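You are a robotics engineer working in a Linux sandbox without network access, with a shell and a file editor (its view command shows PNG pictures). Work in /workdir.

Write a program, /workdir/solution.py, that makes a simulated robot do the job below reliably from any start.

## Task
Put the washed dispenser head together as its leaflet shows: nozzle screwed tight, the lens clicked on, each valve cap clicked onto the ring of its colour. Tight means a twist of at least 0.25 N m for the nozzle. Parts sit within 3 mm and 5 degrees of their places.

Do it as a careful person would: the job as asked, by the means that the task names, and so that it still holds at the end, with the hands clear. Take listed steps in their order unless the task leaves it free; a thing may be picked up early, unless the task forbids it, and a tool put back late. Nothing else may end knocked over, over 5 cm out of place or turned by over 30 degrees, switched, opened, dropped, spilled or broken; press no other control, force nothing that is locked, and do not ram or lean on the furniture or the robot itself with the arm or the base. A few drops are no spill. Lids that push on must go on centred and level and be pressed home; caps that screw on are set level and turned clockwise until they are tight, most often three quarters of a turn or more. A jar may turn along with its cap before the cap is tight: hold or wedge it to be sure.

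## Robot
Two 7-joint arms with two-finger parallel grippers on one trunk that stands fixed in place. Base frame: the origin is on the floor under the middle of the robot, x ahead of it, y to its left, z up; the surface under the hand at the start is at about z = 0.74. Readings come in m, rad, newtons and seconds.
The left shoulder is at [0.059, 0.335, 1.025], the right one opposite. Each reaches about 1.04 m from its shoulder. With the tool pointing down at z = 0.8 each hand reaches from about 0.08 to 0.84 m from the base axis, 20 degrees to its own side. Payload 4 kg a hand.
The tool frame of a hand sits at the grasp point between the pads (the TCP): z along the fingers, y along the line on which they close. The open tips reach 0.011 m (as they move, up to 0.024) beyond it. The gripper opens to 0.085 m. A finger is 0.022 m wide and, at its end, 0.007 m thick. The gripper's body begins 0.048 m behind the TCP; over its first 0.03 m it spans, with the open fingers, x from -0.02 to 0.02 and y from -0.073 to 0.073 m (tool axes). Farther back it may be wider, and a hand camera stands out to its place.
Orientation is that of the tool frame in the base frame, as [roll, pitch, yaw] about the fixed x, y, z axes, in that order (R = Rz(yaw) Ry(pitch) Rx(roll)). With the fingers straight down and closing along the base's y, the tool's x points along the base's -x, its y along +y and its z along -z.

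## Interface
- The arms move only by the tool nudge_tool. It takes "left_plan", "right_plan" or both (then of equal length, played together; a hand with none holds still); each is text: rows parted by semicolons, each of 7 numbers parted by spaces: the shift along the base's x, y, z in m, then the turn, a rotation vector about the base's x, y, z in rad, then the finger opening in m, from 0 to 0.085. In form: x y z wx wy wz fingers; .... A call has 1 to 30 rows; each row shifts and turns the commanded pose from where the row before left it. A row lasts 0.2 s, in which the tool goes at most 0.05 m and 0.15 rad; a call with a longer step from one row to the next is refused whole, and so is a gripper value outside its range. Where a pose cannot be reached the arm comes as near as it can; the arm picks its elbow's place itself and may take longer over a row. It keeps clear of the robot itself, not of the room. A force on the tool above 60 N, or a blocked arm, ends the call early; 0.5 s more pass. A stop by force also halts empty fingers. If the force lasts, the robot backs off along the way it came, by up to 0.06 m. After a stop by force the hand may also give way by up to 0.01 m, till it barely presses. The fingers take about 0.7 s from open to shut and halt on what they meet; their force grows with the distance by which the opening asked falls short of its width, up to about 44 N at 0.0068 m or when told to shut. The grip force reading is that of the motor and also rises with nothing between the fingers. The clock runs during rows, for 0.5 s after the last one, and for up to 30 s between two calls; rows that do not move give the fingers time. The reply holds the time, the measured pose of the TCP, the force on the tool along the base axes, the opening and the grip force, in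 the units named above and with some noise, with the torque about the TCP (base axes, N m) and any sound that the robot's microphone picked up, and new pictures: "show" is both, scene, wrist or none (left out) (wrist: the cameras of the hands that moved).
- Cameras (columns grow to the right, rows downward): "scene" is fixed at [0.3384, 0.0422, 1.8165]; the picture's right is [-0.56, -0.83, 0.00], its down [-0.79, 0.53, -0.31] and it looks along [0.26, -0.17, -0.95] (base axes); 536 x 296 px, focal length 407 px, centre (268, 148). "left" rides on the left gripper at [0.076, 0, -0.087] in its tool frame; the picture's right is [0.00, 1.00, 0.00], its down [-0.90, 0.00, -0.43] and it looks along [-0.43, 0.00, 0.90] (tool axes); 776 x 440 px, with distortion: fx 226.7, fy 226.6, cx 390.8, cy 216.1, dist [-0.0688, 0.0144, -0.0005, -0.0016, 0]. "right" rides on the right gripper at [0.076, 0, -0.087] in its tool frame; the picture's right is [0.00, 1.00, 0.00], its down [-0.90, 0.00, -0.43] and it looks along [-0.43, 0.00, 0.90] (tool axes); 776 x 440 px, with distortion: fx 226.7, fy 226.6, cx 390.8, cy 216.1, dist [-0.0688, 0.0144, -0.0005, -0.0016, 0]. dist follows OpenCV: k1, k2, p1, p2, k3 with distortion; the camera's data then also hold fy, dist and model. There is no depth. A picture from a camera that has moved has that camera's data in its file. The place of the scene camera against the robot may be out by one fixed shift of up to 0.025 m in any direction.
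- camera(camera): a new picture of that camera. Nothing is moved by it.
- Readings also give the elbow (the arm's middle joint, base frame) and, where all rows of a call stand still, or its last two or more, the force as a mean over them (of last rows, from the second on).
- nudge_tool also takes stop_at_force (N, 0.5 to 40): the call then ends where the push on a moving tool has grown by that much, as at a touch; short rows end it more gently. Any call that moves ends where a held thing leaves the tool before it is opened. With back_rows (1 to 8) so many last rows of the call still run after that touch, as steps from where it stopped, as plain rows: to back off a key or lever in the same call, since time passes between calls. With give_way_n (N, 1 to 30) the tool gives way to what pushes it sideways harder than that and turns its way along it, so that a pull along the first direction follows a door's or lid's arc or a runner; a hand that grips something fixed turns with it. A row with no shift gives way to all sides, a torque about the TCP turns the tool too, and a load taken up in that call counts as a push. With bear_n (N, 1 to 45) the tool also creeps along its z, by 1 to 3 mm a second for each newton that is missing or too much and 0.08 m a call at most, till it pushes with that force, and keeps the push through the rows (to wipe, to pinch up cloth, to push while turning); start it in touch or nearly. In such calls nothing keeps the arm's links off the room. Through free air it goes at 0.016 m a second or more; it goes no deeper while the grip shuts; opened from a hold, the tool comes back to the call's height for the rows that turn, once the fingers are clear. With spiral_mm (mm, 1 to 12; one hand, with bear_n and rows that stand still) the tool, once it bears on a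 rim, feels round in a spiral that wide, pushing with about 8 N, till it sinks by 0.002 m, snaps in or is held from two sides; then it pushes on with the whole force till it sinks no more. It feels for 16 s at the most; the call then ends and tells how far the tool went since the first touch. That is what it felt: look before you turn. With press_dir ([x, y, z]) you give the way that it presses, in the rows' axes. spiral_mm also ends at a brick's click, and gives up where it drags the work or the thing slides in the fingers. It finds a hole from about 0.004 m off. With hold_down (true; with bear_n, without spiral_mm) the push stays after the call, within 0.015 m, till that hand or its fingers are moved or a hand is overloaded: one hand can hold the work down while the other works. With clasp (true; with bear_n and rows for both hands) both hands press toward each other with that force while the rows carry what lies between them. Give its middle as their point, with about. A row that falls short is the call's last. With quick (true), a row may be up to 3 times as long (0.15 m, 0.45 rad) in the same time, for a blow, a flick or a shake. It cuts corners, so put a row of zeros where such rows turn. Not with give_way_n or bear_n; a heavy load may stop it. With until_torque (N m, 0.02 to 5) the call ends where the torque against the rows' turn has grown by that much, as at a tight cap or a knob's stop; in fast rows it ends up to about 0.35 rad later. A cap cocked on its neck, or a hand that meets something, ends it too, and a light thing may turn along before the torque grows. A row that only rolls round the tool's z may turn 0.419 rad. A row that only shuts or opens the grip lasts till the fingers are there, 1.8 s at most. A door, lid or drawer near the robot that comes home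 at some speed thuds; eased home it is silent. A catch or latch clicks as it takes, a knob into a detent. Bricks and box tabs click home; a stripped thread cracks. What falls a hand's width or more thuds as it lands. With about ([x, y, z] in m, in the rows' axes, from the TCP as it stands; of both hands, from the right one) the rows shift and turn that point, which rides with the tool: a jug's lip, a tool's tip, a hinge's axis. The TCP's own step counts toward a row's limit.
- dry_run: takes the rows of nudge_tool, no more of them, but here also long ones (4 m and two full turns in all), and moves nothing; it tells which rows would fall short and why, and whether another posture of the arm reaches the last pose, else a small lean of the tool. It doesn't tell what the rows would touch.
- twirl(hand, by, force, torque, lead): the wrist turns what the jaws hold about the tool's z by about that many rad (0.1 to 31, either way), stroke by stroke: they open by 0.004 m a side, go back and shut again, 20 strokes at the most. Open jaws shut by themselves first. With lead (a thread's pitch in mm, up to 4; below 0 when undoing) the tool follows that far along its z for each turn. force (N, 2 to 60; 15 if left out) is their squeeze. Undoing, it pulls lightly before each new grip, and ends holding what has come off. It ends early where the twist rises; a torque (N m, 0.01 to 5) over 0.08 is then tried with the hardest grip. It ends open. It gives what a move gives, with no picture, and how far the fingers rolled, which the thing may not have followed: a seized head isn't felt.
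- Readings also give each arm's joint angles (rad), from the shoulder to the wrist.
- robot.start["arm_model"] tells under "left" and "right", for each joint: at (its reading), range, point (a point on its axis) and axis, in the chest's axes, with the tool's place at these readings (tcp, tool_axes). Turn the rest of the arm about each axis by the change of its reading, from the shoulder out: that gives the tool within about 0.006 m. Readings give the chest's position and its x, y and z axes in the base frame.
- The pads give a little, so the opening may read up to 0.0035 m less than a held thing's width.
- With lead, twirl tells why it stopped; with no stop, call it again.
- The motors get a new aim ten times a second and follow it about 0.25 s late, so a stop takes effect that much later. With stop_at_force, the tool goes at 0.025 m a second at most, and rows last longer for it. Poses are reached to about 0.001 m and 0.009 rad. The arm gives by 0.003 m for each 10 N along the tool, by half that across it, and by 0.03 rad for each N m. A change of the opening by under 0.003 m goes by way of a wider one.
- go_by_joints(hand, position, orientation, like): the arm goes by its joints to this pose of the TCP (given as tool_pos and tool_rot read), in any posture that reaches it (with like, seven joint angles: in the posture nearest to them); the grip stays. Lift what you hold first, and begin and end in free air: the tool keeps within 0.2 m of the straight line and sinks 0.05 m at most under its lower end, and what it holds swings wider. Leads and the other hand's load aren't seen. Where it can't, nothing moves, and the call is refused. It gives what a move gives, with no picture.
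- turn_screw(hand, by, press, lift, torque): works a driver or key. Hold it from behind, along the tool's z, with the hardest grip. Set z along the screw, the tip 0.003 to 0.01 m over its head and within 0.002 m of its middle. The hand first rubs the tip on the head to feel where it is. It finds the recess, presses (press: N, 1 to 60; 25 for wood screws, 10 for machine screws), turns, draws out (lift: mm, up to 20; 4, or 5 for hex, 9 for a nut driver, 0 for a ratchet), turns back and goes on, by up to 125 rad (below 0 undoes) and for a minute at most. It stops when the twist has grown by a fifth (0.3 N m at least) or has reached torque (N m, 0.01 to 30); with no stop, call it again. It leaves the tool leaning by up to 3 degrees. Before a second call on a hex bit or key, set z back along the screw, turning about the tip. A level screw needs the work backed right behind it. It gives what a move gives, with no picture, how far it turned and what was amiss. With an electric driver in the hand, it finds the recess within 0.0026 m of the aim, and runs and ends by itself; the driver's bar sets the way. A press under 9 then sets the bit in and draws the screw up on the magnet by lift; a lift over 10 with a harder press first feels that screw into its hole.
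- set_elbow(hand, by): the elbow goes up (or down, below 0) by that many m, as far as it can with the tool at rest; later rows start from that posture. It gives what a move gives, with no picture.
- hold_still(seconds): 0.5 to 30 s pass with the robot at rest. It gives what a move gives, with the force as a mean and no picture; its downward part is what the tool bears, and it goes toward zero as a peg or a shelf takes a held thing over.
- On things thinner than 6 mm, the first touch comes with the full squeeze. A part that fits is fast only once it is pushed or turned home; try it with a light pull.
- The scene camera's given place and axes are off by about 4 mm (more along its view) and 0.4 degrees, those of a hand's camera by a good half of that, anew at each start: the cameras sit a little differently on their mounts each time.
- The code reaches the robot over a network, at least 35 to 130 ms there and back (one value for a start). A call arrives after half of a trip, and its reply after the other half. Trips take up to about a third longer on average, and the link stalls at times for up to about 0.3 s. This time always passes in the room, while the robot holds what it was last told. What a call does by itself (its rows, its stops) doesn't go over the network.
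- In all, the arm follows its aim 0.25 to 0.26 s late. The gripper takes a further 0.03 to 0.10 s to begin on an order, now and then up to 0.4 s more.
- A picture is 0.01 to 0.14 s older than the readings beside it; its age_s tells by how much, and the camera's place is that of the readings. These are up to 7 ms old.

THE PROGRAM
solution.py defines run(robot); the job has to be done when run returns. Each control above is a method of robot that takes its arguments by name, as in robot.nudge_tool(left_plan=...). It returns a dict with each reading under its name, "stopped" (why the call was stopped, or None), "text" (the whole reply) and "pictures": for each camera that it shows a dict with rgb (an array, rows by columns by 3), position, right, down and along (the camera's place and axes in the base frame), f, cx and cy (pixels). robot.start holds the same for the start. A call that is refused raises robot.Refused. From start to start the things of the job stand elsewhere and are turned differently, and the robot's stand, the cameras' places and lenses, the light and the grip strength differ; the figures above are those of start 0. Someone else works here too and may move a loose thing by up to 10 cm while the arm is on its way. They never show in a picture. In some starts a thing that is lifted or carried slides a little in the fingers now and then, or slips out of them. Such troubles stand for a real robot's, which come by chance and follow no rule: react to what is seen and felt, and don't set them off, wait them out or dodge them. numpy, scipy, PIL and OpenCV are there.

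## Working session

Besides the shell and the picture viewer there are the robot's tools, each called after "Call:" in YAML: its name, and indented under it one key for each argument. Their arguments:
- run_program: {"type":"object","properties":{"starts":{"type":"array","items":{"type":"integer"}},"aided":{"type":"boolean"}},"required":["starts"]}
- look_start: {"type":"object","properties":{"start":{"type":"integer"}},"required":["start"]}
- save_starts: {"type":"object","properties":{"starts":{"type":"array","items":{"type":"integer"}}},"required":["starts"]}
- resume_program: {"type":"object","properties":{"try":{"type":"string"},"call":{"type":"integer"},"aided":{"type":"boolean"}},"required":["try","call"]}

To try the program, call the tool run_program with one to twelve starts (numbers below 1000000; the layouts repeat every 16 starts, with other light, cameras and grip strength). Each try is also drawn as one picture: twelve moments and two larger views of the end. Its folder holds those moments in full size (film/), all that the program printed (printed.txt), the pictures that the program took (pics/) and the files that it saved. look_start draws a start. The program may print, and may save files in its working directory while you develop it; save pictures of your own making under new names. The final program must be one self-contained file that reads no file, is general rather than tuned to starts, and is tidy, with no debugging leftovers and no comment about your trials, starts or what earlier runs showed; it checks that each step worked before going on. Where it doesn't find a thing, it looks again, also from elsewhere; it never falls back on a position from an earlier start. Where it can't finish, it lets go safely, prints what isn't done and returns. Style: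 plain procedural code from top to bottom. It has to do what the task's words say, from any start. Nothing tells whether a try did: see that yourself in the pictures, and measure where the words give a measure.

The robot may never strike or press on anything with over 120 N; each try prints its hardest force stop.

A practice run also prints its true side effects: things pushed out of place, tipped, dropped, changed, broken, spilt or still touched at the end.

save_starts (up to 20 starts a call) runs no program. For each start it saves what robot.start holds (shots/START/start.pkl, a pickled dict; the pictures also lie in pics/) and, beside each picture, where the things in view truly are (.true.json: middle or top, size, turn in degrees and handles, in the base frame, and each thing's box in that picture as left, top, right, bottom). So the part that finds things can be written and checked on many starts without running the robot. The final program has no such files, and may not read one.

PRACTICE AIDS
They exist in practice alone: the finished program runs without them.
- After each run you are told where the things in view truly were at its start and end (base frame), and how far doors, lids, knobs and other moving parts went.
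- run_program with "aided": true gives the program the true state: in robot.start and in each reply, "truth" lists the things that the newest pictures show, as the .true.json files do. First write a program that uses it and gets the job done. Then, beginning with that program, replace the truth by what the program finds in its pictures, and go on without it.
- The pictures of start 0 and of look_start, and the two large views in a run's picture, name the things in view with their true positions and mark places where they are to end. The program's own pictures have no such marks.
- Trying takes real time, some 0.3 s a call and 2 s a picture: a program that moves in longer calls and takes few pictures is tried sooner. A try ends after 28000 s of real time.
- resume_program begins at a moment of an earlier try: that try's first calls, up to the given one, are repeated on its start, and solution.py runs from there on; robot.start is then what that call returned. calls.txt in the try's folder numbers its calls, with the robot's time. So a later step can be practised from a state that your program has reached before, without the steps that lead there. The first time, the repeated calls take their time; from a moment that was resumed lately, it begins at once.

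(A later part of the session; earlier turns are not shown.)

View /workdir/v/a.png

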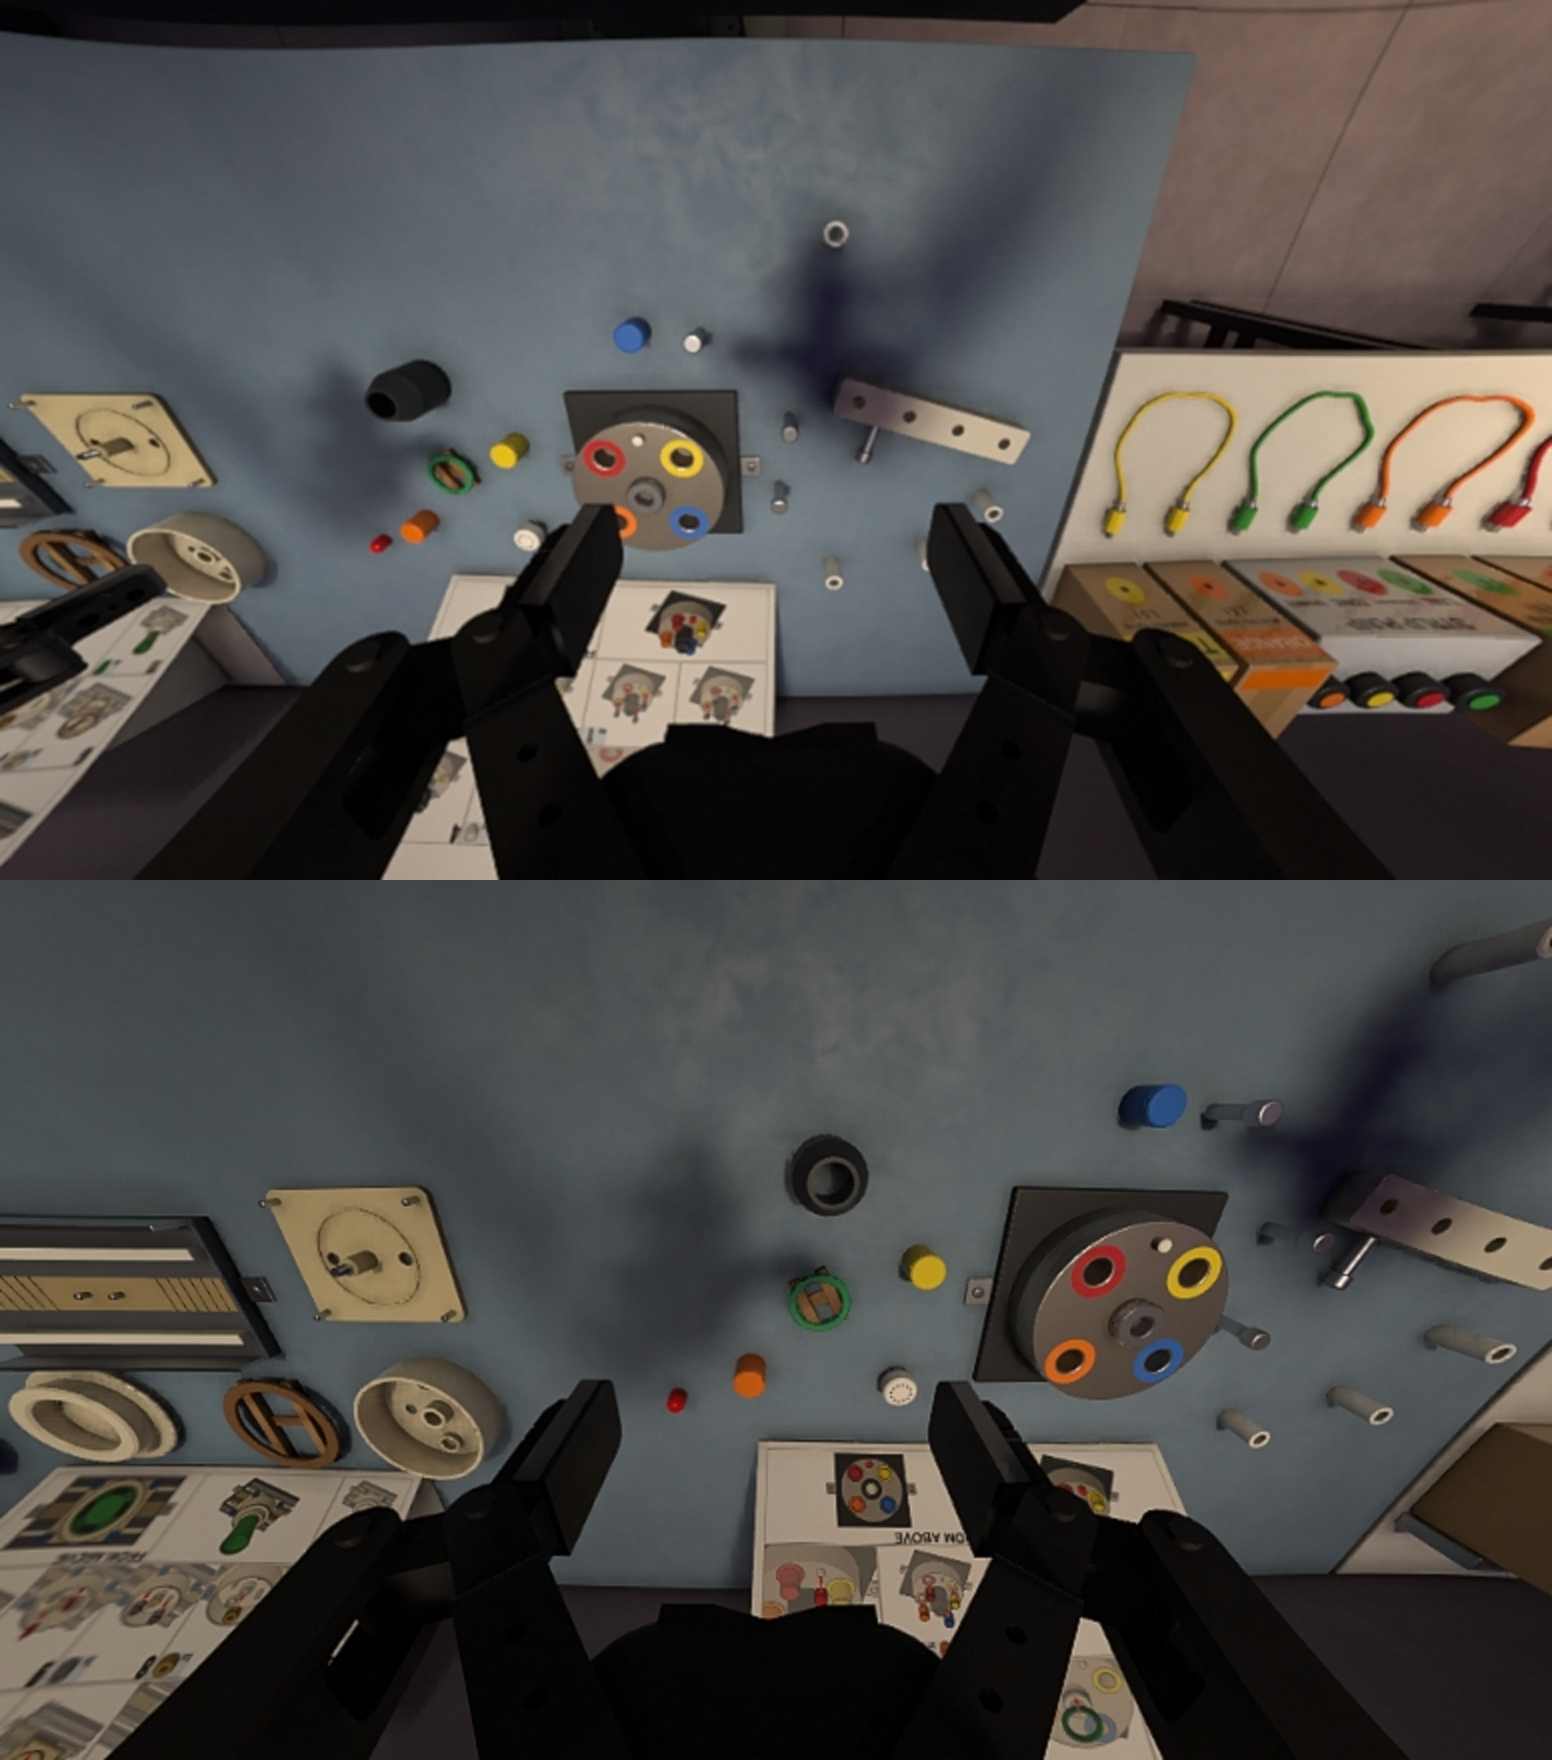

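```bash
cd /workdir; mkdir -p dev; cat > dev/base.py <<'EOF'
import numpy as np, cv2, pickle, time
from scipy.spatial.transform import Rotation as Rot
DOWN = np.diag([-1.0, 1.0, -1.0])
CAM_P = np.array([0.076, 0, -0.087])
S = {}
def note(r):
    S['last'] = r
    return r
def pose(h):
    r = S['last']
    return np.array(r[h+'_tool_pos'], float), Rot.from_euler('xyz', r[h+'_tool_rot']).as_matrix()
def rot(yaw=0, pitch=0):
    return Rot.from_euler('z', yaw).as_matrix() @ Rot.from_euler('y', -pitch).as_matrix() @ DOWN
def rows(rs):
    return '; '.join(' '.join('%.5f' % v for v in r) for r in rs)
def move(h, p, R=None, g=None, step=0.045, still=0, **kw):
    p0, R0 = pose(h)
    if R is None: R = R0
    if g is None: g = S['g'][h]
    S['g'][h] = g
    d = np.array(p) - p0
    w = Rot.from_matrix(R @ R0.T).as_rotvec()
    n = int(max(1, np.ceil(np.linalg.norm(d)/step), np.ceil(np.linalg.norm(w)/0.14)))
    rs = [list(d/n) + list(w/n) + [g]]*n + [[0]*6+[g]]*still
    while rs:
        r = note(S['robot'].nudge_tool(**{h+'_plan': rows(rs[:30])}, **kw))
        rs = rs[30:]
        if r['stopped']: print('STOP', r['stopped']); break
    return r
def snap(h, name):
    r = S['robot'].camera(camera=h)
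    p = r['pictures'][h]
    S['pics'][name] = dict(p, truth=r.get('truth'), tool=pose(h) if h!='scene' else None)
    return p
def begin(robot):
    S.update(robot=robot, last=robot.start, g={'left':0.085,'right':0.085}, pics={})
def end():
    pickle.dump(S['pics'], open('pics.pkl','wb'))
def cam_at(h, c, R, **kw):
    return move(h, np.array(c) - R @ CAM_P, R, **kw)
EOF
cat dev/base.py > solution.py; cat >> solution.py <<'EOF'
def run(robot):
    begin(robot)
    print(robot.start.keys())
    print(robot.start.get('truth'))
    r = move('left', [0.40, 0.40, 1.05], rot())
    print(r['text'])
    for i,y in enumerate([-0.19,-0.08,0.03]):
        r = cam_at('right', [0.70, y, 1.06], rot(0, 0.3), still=1); print(r['right_tool_pos'])
        snap('right', 'leaf%d'%i)
    for i,y in enumerate([0.03,-0.08,-0.19]):
        r = cam_at('right', [0.69, y, 0.98], rot(0, 0.3), still=1); print(r['right_tool_pos'])
        snap('right', 'leafb%d'%i)
    move('right', [0.6,-0.08,0.95], rot())
    for i,(x,z) in enumerate([(0.60,0.88),(0.60,0.84),(0.53,0.84)]):
        move('right', [x,-0.05,z], rot(), still=1)
        snap('right', 'head%d'%i)
    move('right', [0.70,-0.24,0.84], rot(), still=1); snap('right','gasket')
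    move('right', [0.70,-0.264,0.79], rot(), still=1); snap('right','gasket2')
    move('right', [0.632,-0.183,0.82], rot(), still=1); snap('right','diff')
    move('right', [0.51,-0.298,0.85], rot(), still=1); snap('right','nozzle')
    move('right', [0.448,-0.189,0.82], rot(), still=1); snap('right','lens')
    move('right', [0.45,-0.04,0.82], rot(), still=1); r=snap('right','pist')
    r = robot.camera(camera='right'); print(r.keys()); print(r['text'])
    end()
EOF
```

```text
(no output)
```

Call:
run_program:
  starts: [0]
  aided: true

```text
start 0: the program ran to its end; ended at 29 s after 33 calls; force stops 0; side effects: none; picture: runs/003_start0/film.png
truly, at the start (base frame, m): valve sleeve middle [0.776, 0.214, 0.76], turned 22.0 degrees; valve piston middle [0.453, 0.018, 0.764], turned 163.0 degrees; valve sleeve middle [0.442, -0.093, 0.76], turned 19.0 degrees; valve piston middle [0.721, 0.167, 0.764], turned 95.0 degrees; valve sleeve middle [0.785, 0.303, 0.76], turned 180.0 degrees; valve piston middle [0.71, 0.033, 0.764], turned 120.0 degrees; valve sleeve middle [0.564, 0.105, 0.76], turned -26.0 degrees; valve piston middle [0.56, -0.173, 0.764], turned 115.0 degrees; nozzle gasket middle [0.705, -0.264, 0.752], turned 59.0 degrees; diffuser middle [0.632, -0.183, 0.753], turned -59.0 degrees; yellow valve cap middle [0.415, -0.475, 0.756], turned 26.0 degrees; blue valve cap middle [0.599, -0.398, 0.756], turned -115.0 degrees; orange valve cap middle [0.585, -0.458, 0.756], turned -90.0 degrees; red valve cap middle [0.584, -0.509, 0.756], turned 106.0 degrees; nozzle middle [0.509, -0.298, 0.772], turned 25.0 degrees; pilot lens middle [0.448, -0.189, 0.751], turned -20.0 degrees
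truly, at the end (base frame, m): valve sleeve middle [0.776, 0.214, 0.76], turned 22.0 degrees; valve piston middle [0.453, 0.018, 0.764], turned 163.0 degrees; valve sleeve middle [0.442, -0.093, 0.76], turned 19.0 degrees; valve piston middle [0.721, 0.167, 0.764], turned 95.0 degrees; valve sleeve middle [0.785, 0.303, 0.76], turned 180.0 degrees; valve piston middle [0.71, 0.033, 0.764], turned 120.0 degrees; valve sleeve middle [0.564, 0.105, 0.76], turned -26.0 degrees; valve piston middle [0.56, -0.173, 0.764], turned 115.0 degrees; nozzle gasket middle [0.705, -0.264, 0.752], turned 59.0 degrees; diffuser middle [0.632, -0.183, 0.753], turned -59.0 degrees; yellow valve cap middle [0.415, -0.475, 0.756], turned 26.0 degrees; blue valve cap middle [0.599, -0.398, 0.756], turned -115.0 degrees; orange valve cap middle [0.585, -0.458, 0.756], turned -90.0 degrees; red valve cap middle [0.584, -0.509, 0.756], turned 106.0 degrees; nozzle middle [0.509, -0.298, 0.772], turned 25.0 degrees; pilot lens middle [0.448, -0.189, 0.751], turned -20.0 degrees
ilt': 0, 'foot_top_z': [0.74, 0.788]}, {'name': 'valve sleeve', 'centre': [0.564, 0.105, 0.76], 'size': [0.02, 0.02, 0.04], 'yaw': -26.0, 'tilt': 0, 'foot_top_z': [0.74, 0.78]}, {'name': 'valve piston', 'centre': [0.56, -0.173, 0.764], 'size': [0.017, 0.017, 0.048], 'yaw': 115.0, 'tilt': 0, 'foot_top_z': [0.74, 0.788]}, {'name': 'nozzle gasket', 'centre': [0.705, -0.264, 0.752], 'size': [0.052, 0.052, 0.005], 'yaw': 59.0, 'tilt': 0, 'foot_top_z': [0.75, 0.755]}, {'name': 'diffuser', 'centre': [0.632, -0.183, 0.753], 'size': [0.03, 0.03, 0.027], 'yaw': -59.0, 'tilt': 0, 'foot_top_z': [0.74, 0.767]}, {'name': 'yellow valve cap', 'centre': [0.415, -0.475, 0.756], 'size': [0.028, 0.028, 0.032], 'yaw': 26.0, 'tilt': 0, 'foot_top_z':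 [0.74, 0.772]}, {'name': 'blue valve cap', 'centre': [0.599, -0.398, 0.756], 'size': [0.028, 0.028, 0.032], 'yaw': -115.0, 'tilt': 0, 'foot_top_z': [0.74, 0.772]}, {'name': 'orange valve cap', 'centre': [0.585, -0.458, 0.756], 'size': [0.028, 0.028, 0.032], 'yaw': -90.0, 'tilt': 0, 'foot_top_z': [0.74, 0.772]}, {'name': 'red valve cap', 'centre': [0.584, -0.509, 0.756], 'size': [0.028, 0.028, 0.032], 'yaw': 106.0, 'tilt': 0, 'foot_top_z': [0.74, 0.772]}, {'name': 'nozzle', 'centre': [0.509, -0.298, 0.772], 'size': [0.052, 0.052, 0.064], 'yaw': 25.0, 'tilt': 0, 'foot_top_z': [0.74, 0.804]}, {'name': 'pilot lens', 'centre': [0.448, -0.189, 0.751], 'size': [0.018, 0.018, 0.022], 'yaw': -20.0, 'tilt': 0, 'foot_top_z': [0.74, 0.762]}]
t: 2.1
left_tool_pos: [0.4007, 0.399, 1.0501]
left_tool_rot: [-3.138, 0.002, 3.141]
left_contact_force: [0.0, 0.0, 0.3]
left_wrist_torque: [0.02, -0.02, 0.0]
left_finger_gap: 0.0854
left_grip_force: 0.0
left_joint angles: [-1.15, 0.272, -1.185, 1.71, 0.257, 1.332, 3.06]
left_elbow: [0.0946, 0.4311, 1.4308]
right_tool_pos: [0.5233, -0.3459, 1.008]
right_tool_rot: [3.14, 0.002, 3.141]
right_contact_force: [-0.2, -0.6, -0.6]
right_wrist_torque: [0.0, -0.01, 0.02]
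right_finger_gap: 0.0851
right_grip_force: 0.0
right_joint angles: [-0.698, 0.686, -1.215, 1.452, 0.642, 1.442, 2.623]
right_elbow: [0.2542, -0.5033, 1.3526]
left joints allow a turn about the tool's z of: [0.873, -6.283]
chest position: [0.0002, -0.0003, 1.0247]
chest axes: [[1.0, 0.0, 0.0], [0.0, 1.0, 0.0001], [0.0, -0.0001, 1.0]]
[0.798, -0.1895, 0.9997]
[0.7978, -0.1018, 0.9992]
[0.7962, -0.0907, 0.9987]
[0.7918, -0.0515, 0.9727]
[0.7891, -0.0798, 0.9184]
[0.7883, -0.1896, 0.9188]
dict_keys(['stopped', 'text', 'taken', 'truth', 'pictures'])
taken
```

```bash
cd /workdir; ls runs/003_start0 runs/003_start0/pics; cat runs/003_start0/calls.txt | cut -c1-250 | head -20; cat > dev/show.py <<'EOF'
import sys, pickle, cv2, numpy as np
P=pickle.load(open(sys.argv[1],'rb'))
sc=float(sys.argv[3]); 
ims=[]
for n in sys.argv[4:]:
    crop=None
    if ':' in n:
        n,c=n.split(':'); crop=list(map(int,c.split(',')))
    im=P[n]['rgb'][:,:,::-1]
    if crop: im=im[crop[1]:crop[3],crop[0]:crop[2]]
    ims.append(cv2.resize(im,None,fx=sc,fy=sc,interpolation=cv2.INTER_CUBIC))
W=max(i.shape[1] for i in ims); H=max(i.shape[0] for i in ims)
nc=max(1,1600//W)
nc=min(nc,len(ims))
out=np.zeros((H*((len(ims)+nc-1)//nc),W*nc,3),np.uint8)
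for k,i in enumerate(ims): out[H*(k//nc):H*(k//nc)+i.shape[0],W*(k%nc):W*(k%nc)+i.shape[1]]=i
cv2.imwrite(sys.argv[2],out)
EOF
python3 dev/show.py runs/003_start0/pics.pkl v/a.png 2 leaf1 leafb1; python3 -c "
import cv2; cv2.imwrite('v/a.png',cv2.imread('v/a.png')[::-1,::-1])"
```

```text
runs/003_start0:
calls.txt
film
film.png
pics
pics.pkl
printed.txt
solution.py

runs/003_start0/pics:
000_left.json
000_left.png
000_right.json
000_right.png
000_scene.json
000_scene.png
003_right.json
003_right.png
006_right.json
006_right.png
008_right.json
008_right.png
010_right.json
010_right.png
012_right.json
012_right.png
015_right.json
015_right.png
018_right.json
018_right.png
020_right.json
020_right.png
023_right.json
023_right.png
025_right.json
025_right.png
027_right.json
027_right.png
030_right.json
030_right.png
032_right.json
032_right.png
034_right.json
034_right.png
037_right.json
037_right.png
038_right.json
038_right.png
1 2.1 s nudge_tool
2 4.6 s nudge_tool
3 4.7 s camera
4 6.8 s nudge_tool
5 7.0 s camera
6 8.0 s nudge_tool
7 8.1 s camera
8 9.1 s nudge_tool
9 9.2 s camera
10 11.5 s nudge_tool
11 11.6 s camera
12 13.2 s nudge_tool
13 13.3 s camera
14 15.0 s nudge_tool
15 16.2 s nudge_tool
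16 16.3 s camera
17 17.4 s nudge_tool
18 17.5 s camera
19 18.7 s nudge_tool
20 18.8 s camera
```

View /workdir/v/a.png

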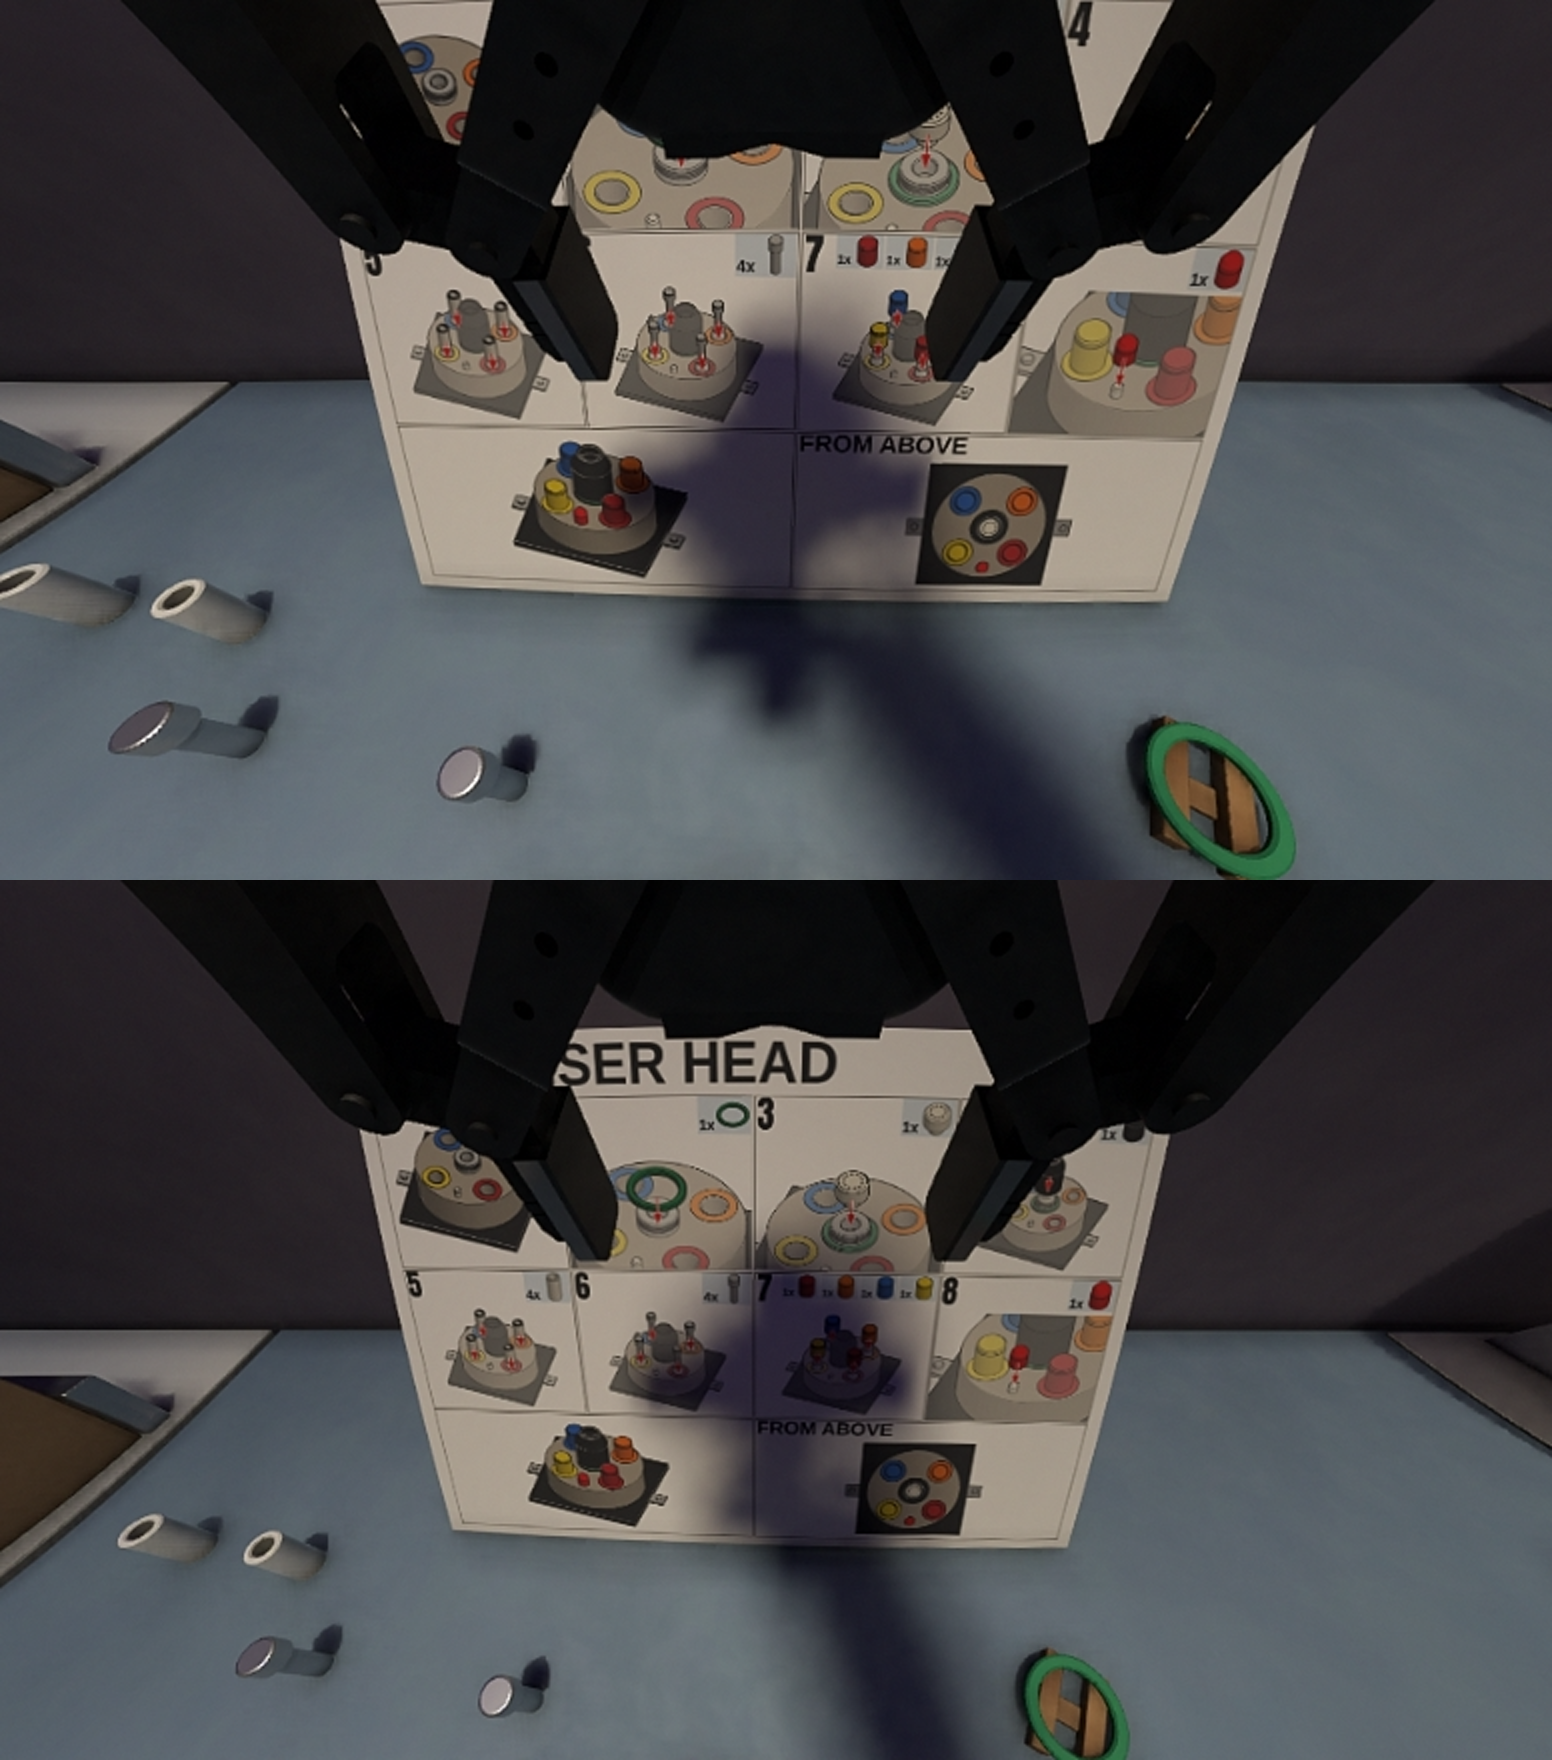

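```bash
cd /workdir; python3 dev/show.py runs/003_start0/pics.pkl v/a.png 2 head1 head2;  python3 dev/show.py runs/003_start0/pics.pkl v/b.png 2 gasket2:190,60,590,360 diff:190,60,590,360 nozzle:190,60,590,360 lens:190,60,590,360 pist:190,60,590,360 pist:376,60,776,360
```

```text
(no output)
```

View /workdir/v/a.png

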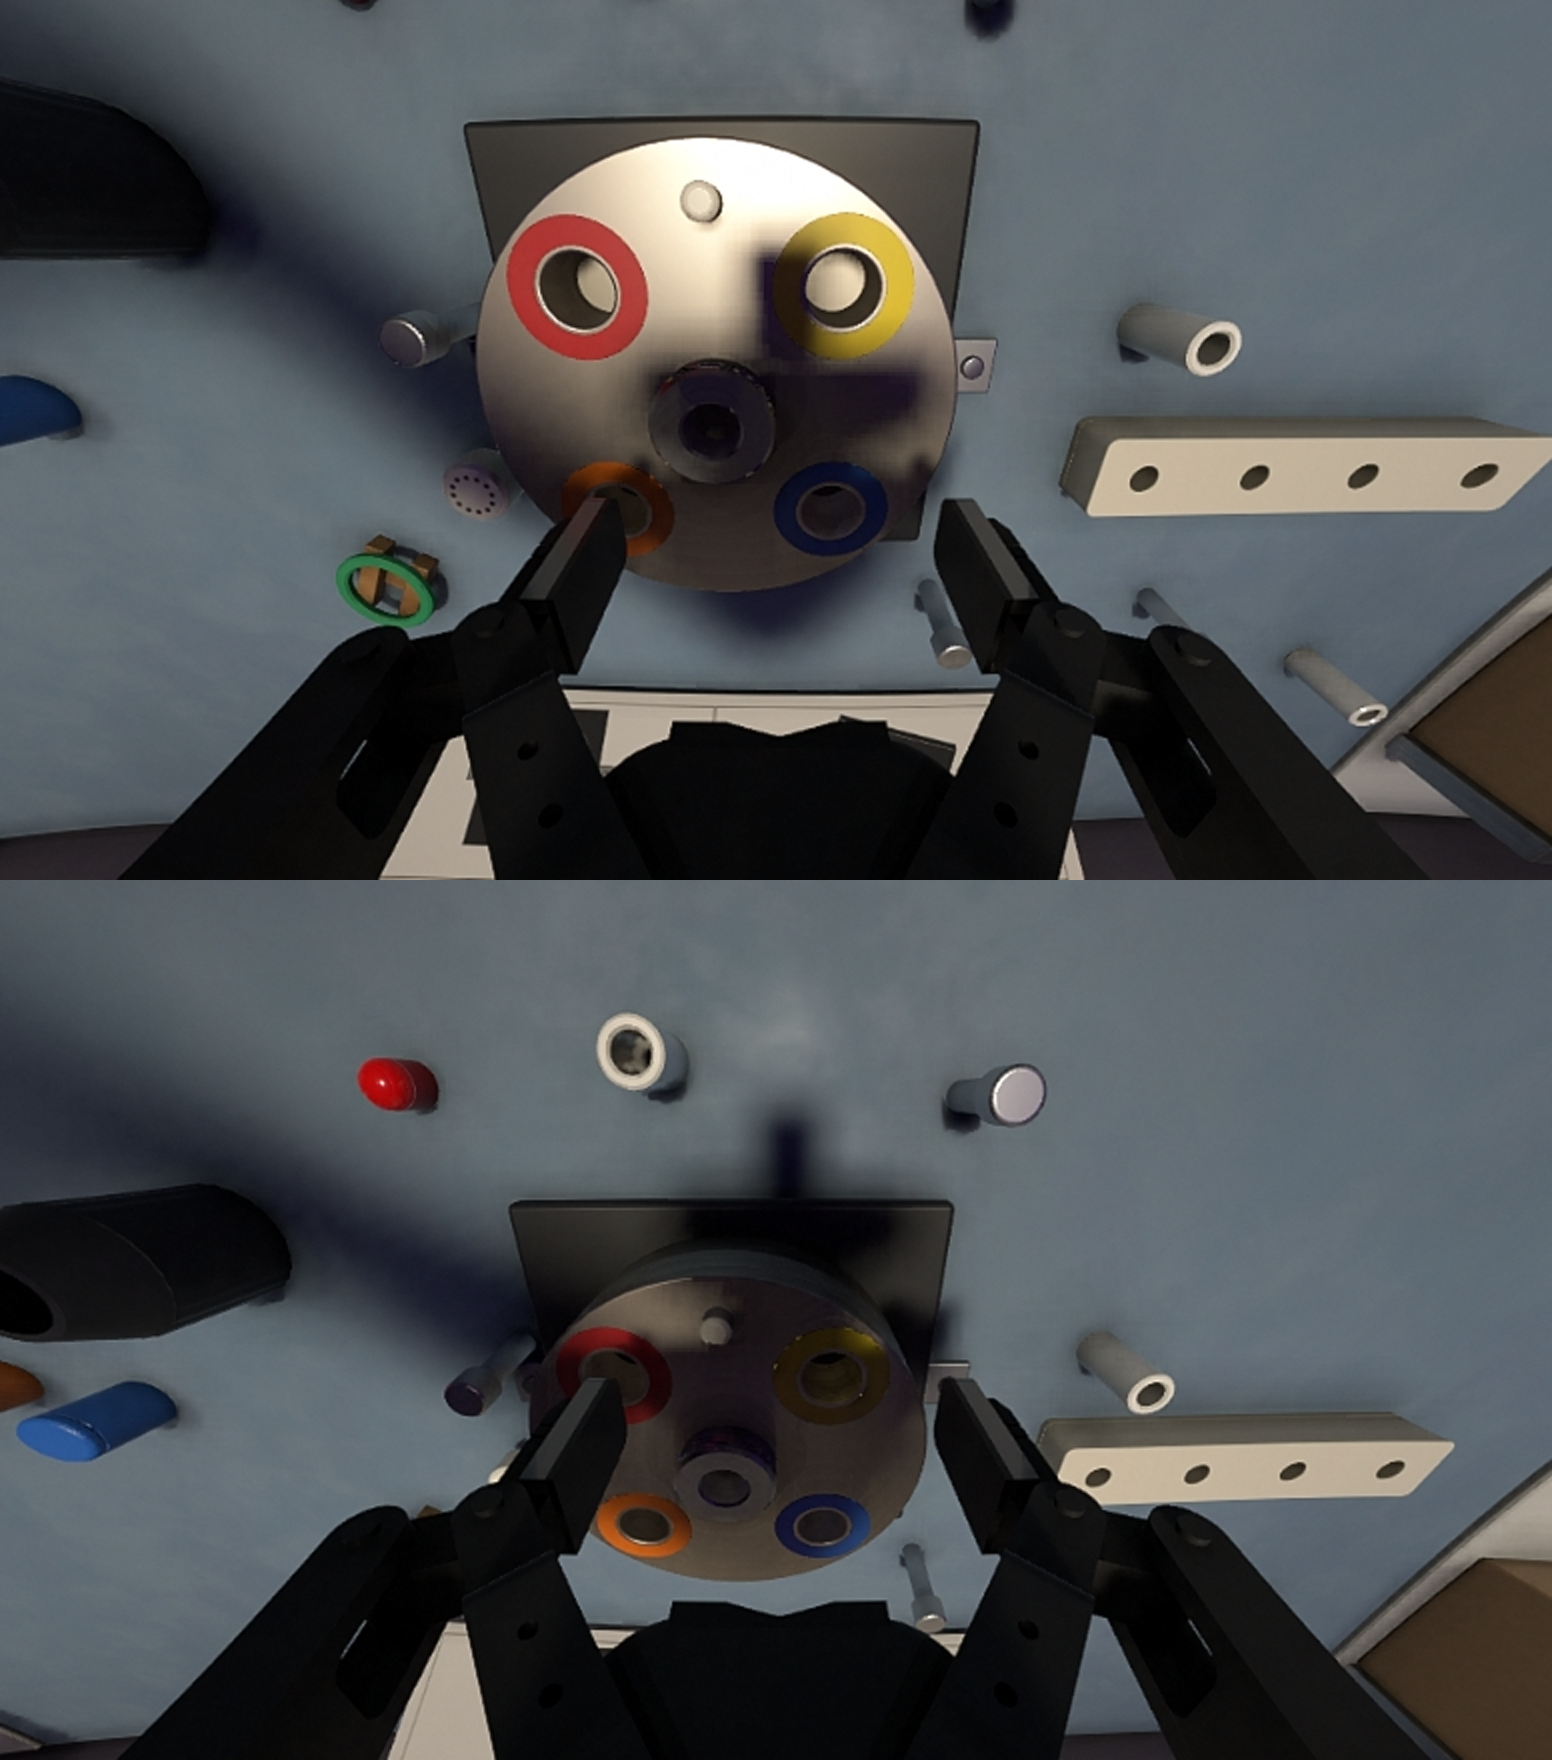

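View /workdir/v/b.png

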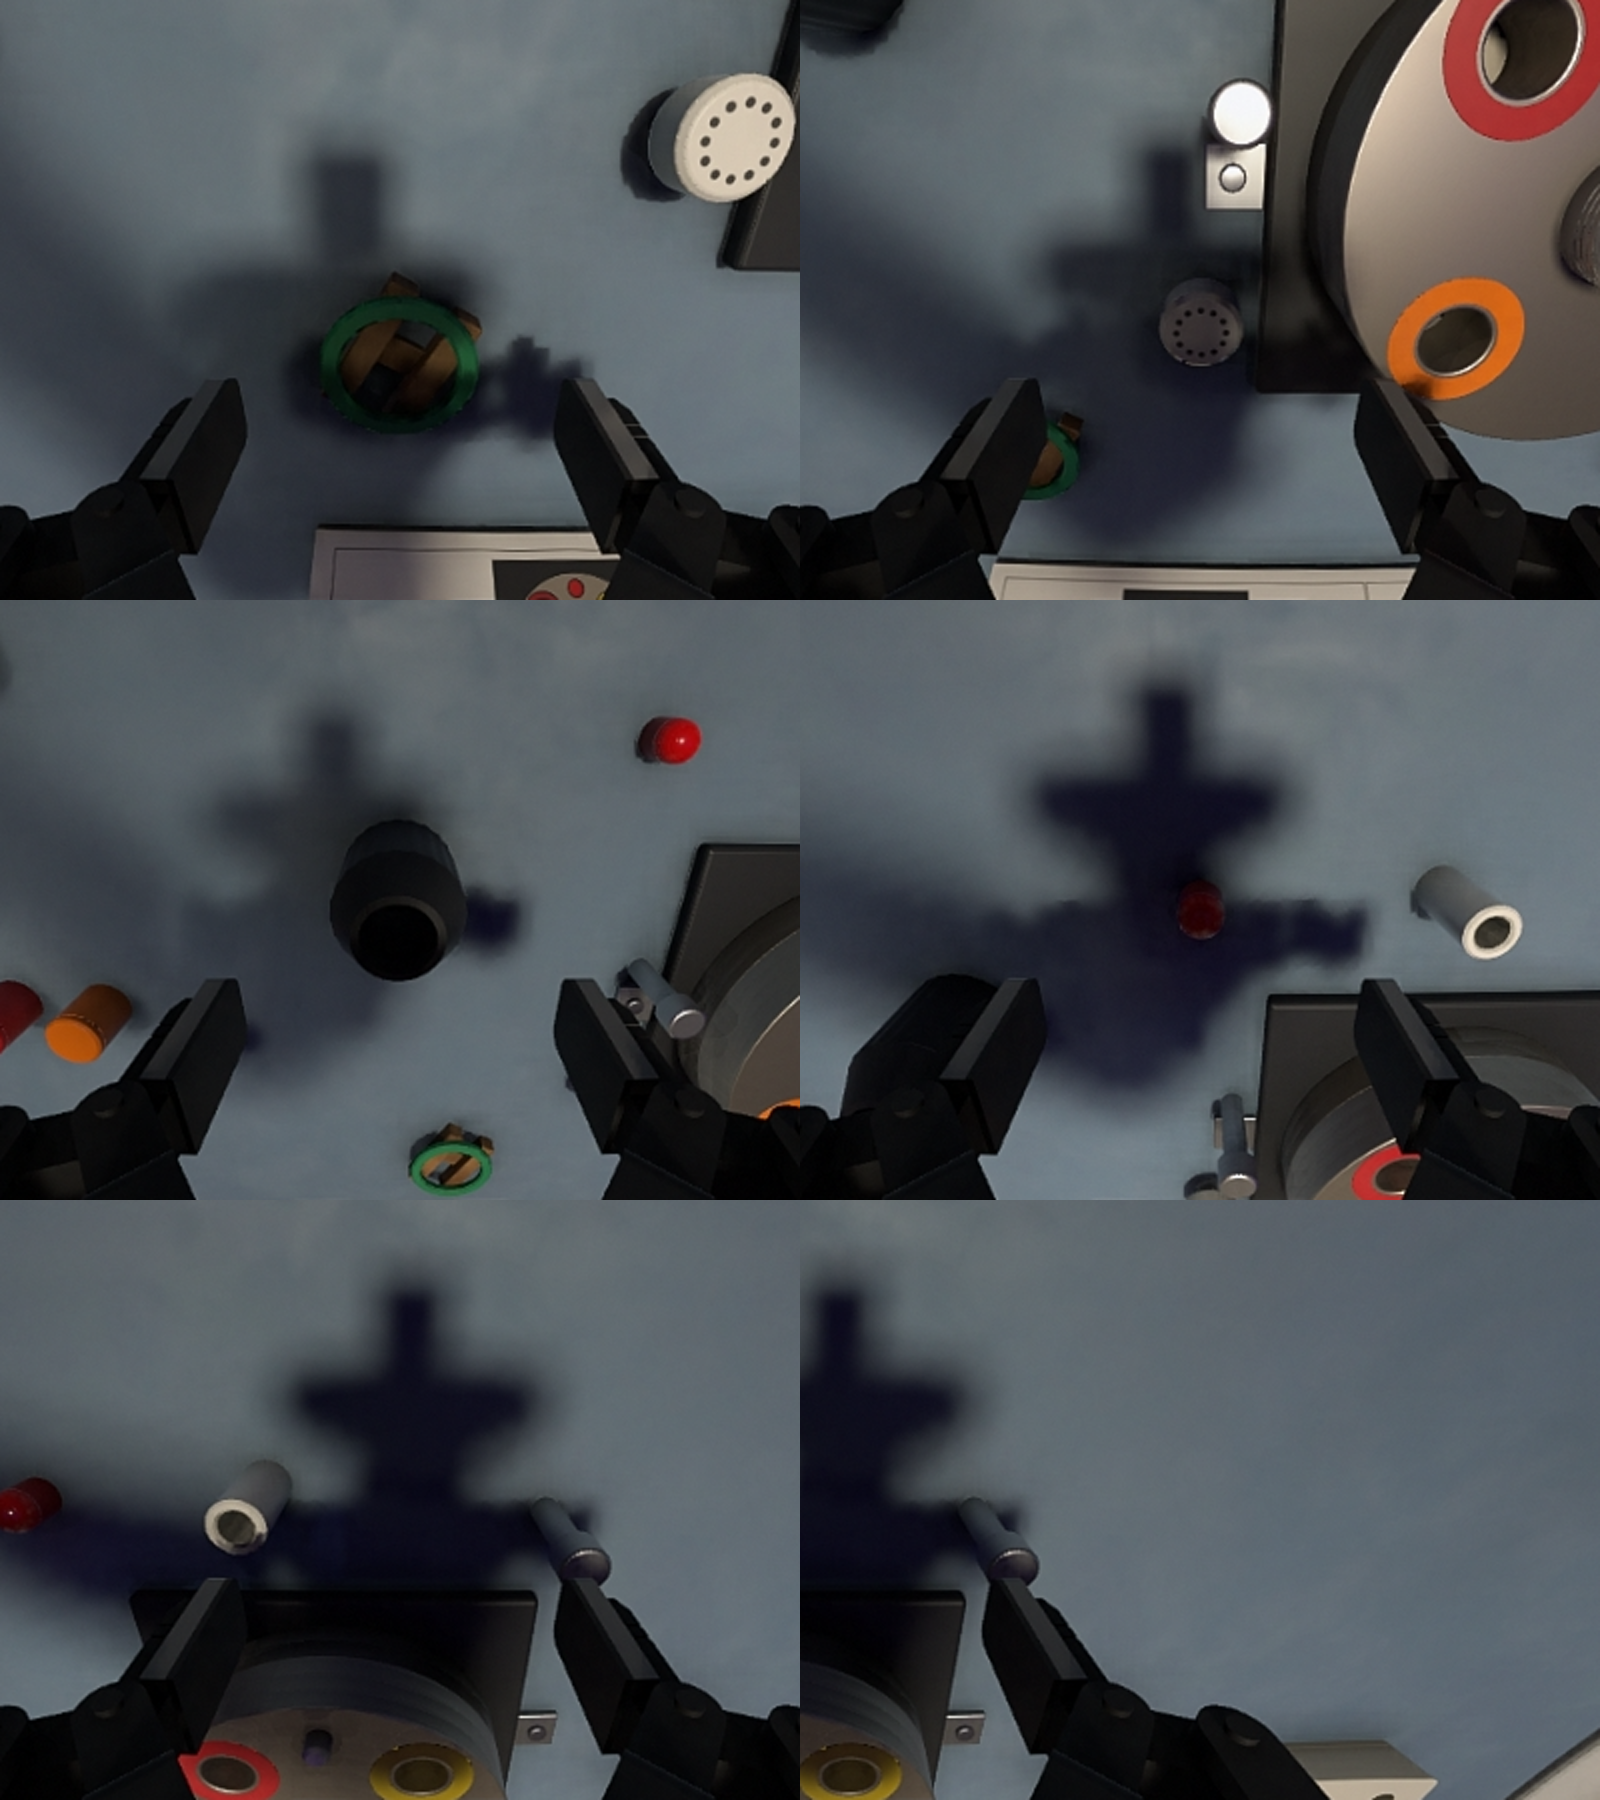

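```bash
cd /workdir; cat >> dev/base.py <<'EOF'
def tip(g):
    return 0.011 + np.sqrt(0.0575**2 - (0.037 - (0.0854-g)/2)**2) - 0.044
def grip(h, g, n=1):
    S['g'][h] = g
    return note(S['robot'].nudge_tool(**{h+'_plan': rows([[0]*6+[g]]*n)}))
def truth(name, near):
    T = [t for t in S['robot'].start['truth'] if t['name']==name]
    return min(T, key=lambda t: np.linalg.norm(np.array(t['centre'][:2])-near[:2]))
def st(h):
    r = S['last']
    return '%s t=%.1f p=%s rot=%s F=%s T=%s gap=%.4f gf=%.1f stop=%s' % (h, r['t'], r[h+'_tool_pos'], r[h+'_tool_rot'], r[h+'_contact_force'], r[h+'_wrist_torque'], r[h+'_finger_gap'], r[h+'_grip_force'], r['stopped'])
EOF
cat dev/base.py > solution.py; cat >> solution.py <<'EOF'
def run(robot):
    begin(robot)
    move('left', [0.40, 0.40, 1.05], rot())
    C = np.array([0.595,-0.066,0.79])
    k=0
    for yaw,pitch,dist,dz in [(0,0,0.0,0.16),(0,0,0.06,0.13),(0,0.5,0.14,0.10),(0.8,0,0.03,0.15),(1.6,0,0.0,0.16),(1.6,0.4,0.12,0.11),(2.4,0,0.02,0.15),(3.0,0,0.02,0.15),(1.6,-0.3,0.0,0.20),(0,-0.3,-0.02,0.20),(-0.5,0,0.02,0.15)]:
        R = rot(yaw,pitch)
        c = C + [-dist*np.cos(yaw), -dist*np.sin(yaw), dz]
        p = c - R@CAM_P
        r = cam_at('right', c, R, still=2)
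        print(yaw,pitch,'err mm',((pose('right')[0]-p)*1000).round(1), 'rot err', Rot.from_matrix(pose('right')[1]@R.T).as_rotvec().round(4), r['right_joint angles'], [l for l in r['text'].split('\n') if 'allow' in l or 'short' in l])
        r = cam_at('right', c, R, still=1)
        print('    again',((pose('right')[0]-p)*1000).round(1), 'rot err', Rot.from_matrix(pose('right')[1]@R.T).as_rotvec().round(4))
        snap('right','head%d'%k); k+=1
    move('right',[0.5,-0.1,0.95],rot())
    print(robot.dry_run(right_plan='0.3 0.1 -0.1 0 0 0 0.085; 0 0.1 0 0 0 0 0.085; -0.2 0.2 0 0 0 0 0.085'))
    RL = Rot.from_euler('x',-0.6).as_matrix()@rot()
    for name,near,w,zt,yaw in [('valve sleeve',[0.44,-0.09],0.02,0.765,0),('valve piston',[0.45,0.02],0.017,0.778,0),('pilot lens',[0,0],0.018,0.745,0),('diffuser',[0,0],0.03,0.756,1.57),('yellow valve cap',[0,0],0.028,0.755,0),('nozzle',[0,0],0.052,0.76,0)]:
        t = truth(name,near); x,y,_ = t['centre']
        z = zt + tip(w)
        move('right',[x,y,0.90],rot(yaw),g=w+0.02)
        move('right',[x,y,z],rot(yaw),still=1)
        snap('right',name+'_pre')
        print(name, st('right'))
        grip('right',0.0); print(st('right'))
        snap('right',name+'_grip')
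        move('right',[x,y,0.93],rot(yaw)); print(st('right'))
        snap('right',name+'_held')
        move('right',[0.45,-0.05,0.95],rot(0.0))
        move('right',[0.45,-0.05,0.95],Rot.from_euler('x',1.3).as_matrix()@rot()); print(st('right'))
        cam_at('left',[0.41,0.10,1.03],RL,still=1); print(st('left'))
        snap('left',name+'_under')
        move('left',[0.45,0.25,1.05],rot())
        move('right',[0.45,-0.05,0.95],rot(0.0))
        move('right',[x,y,0.90],rot(yaw))
        move('right',[x,y,z+0.001],rot(yaw),still=1); print(st('right'))
        grip('right',w+0.02)
        move('right',[x,y,0.90],rot(yaw))
    end()
EOF
```

```text
(no output)
```

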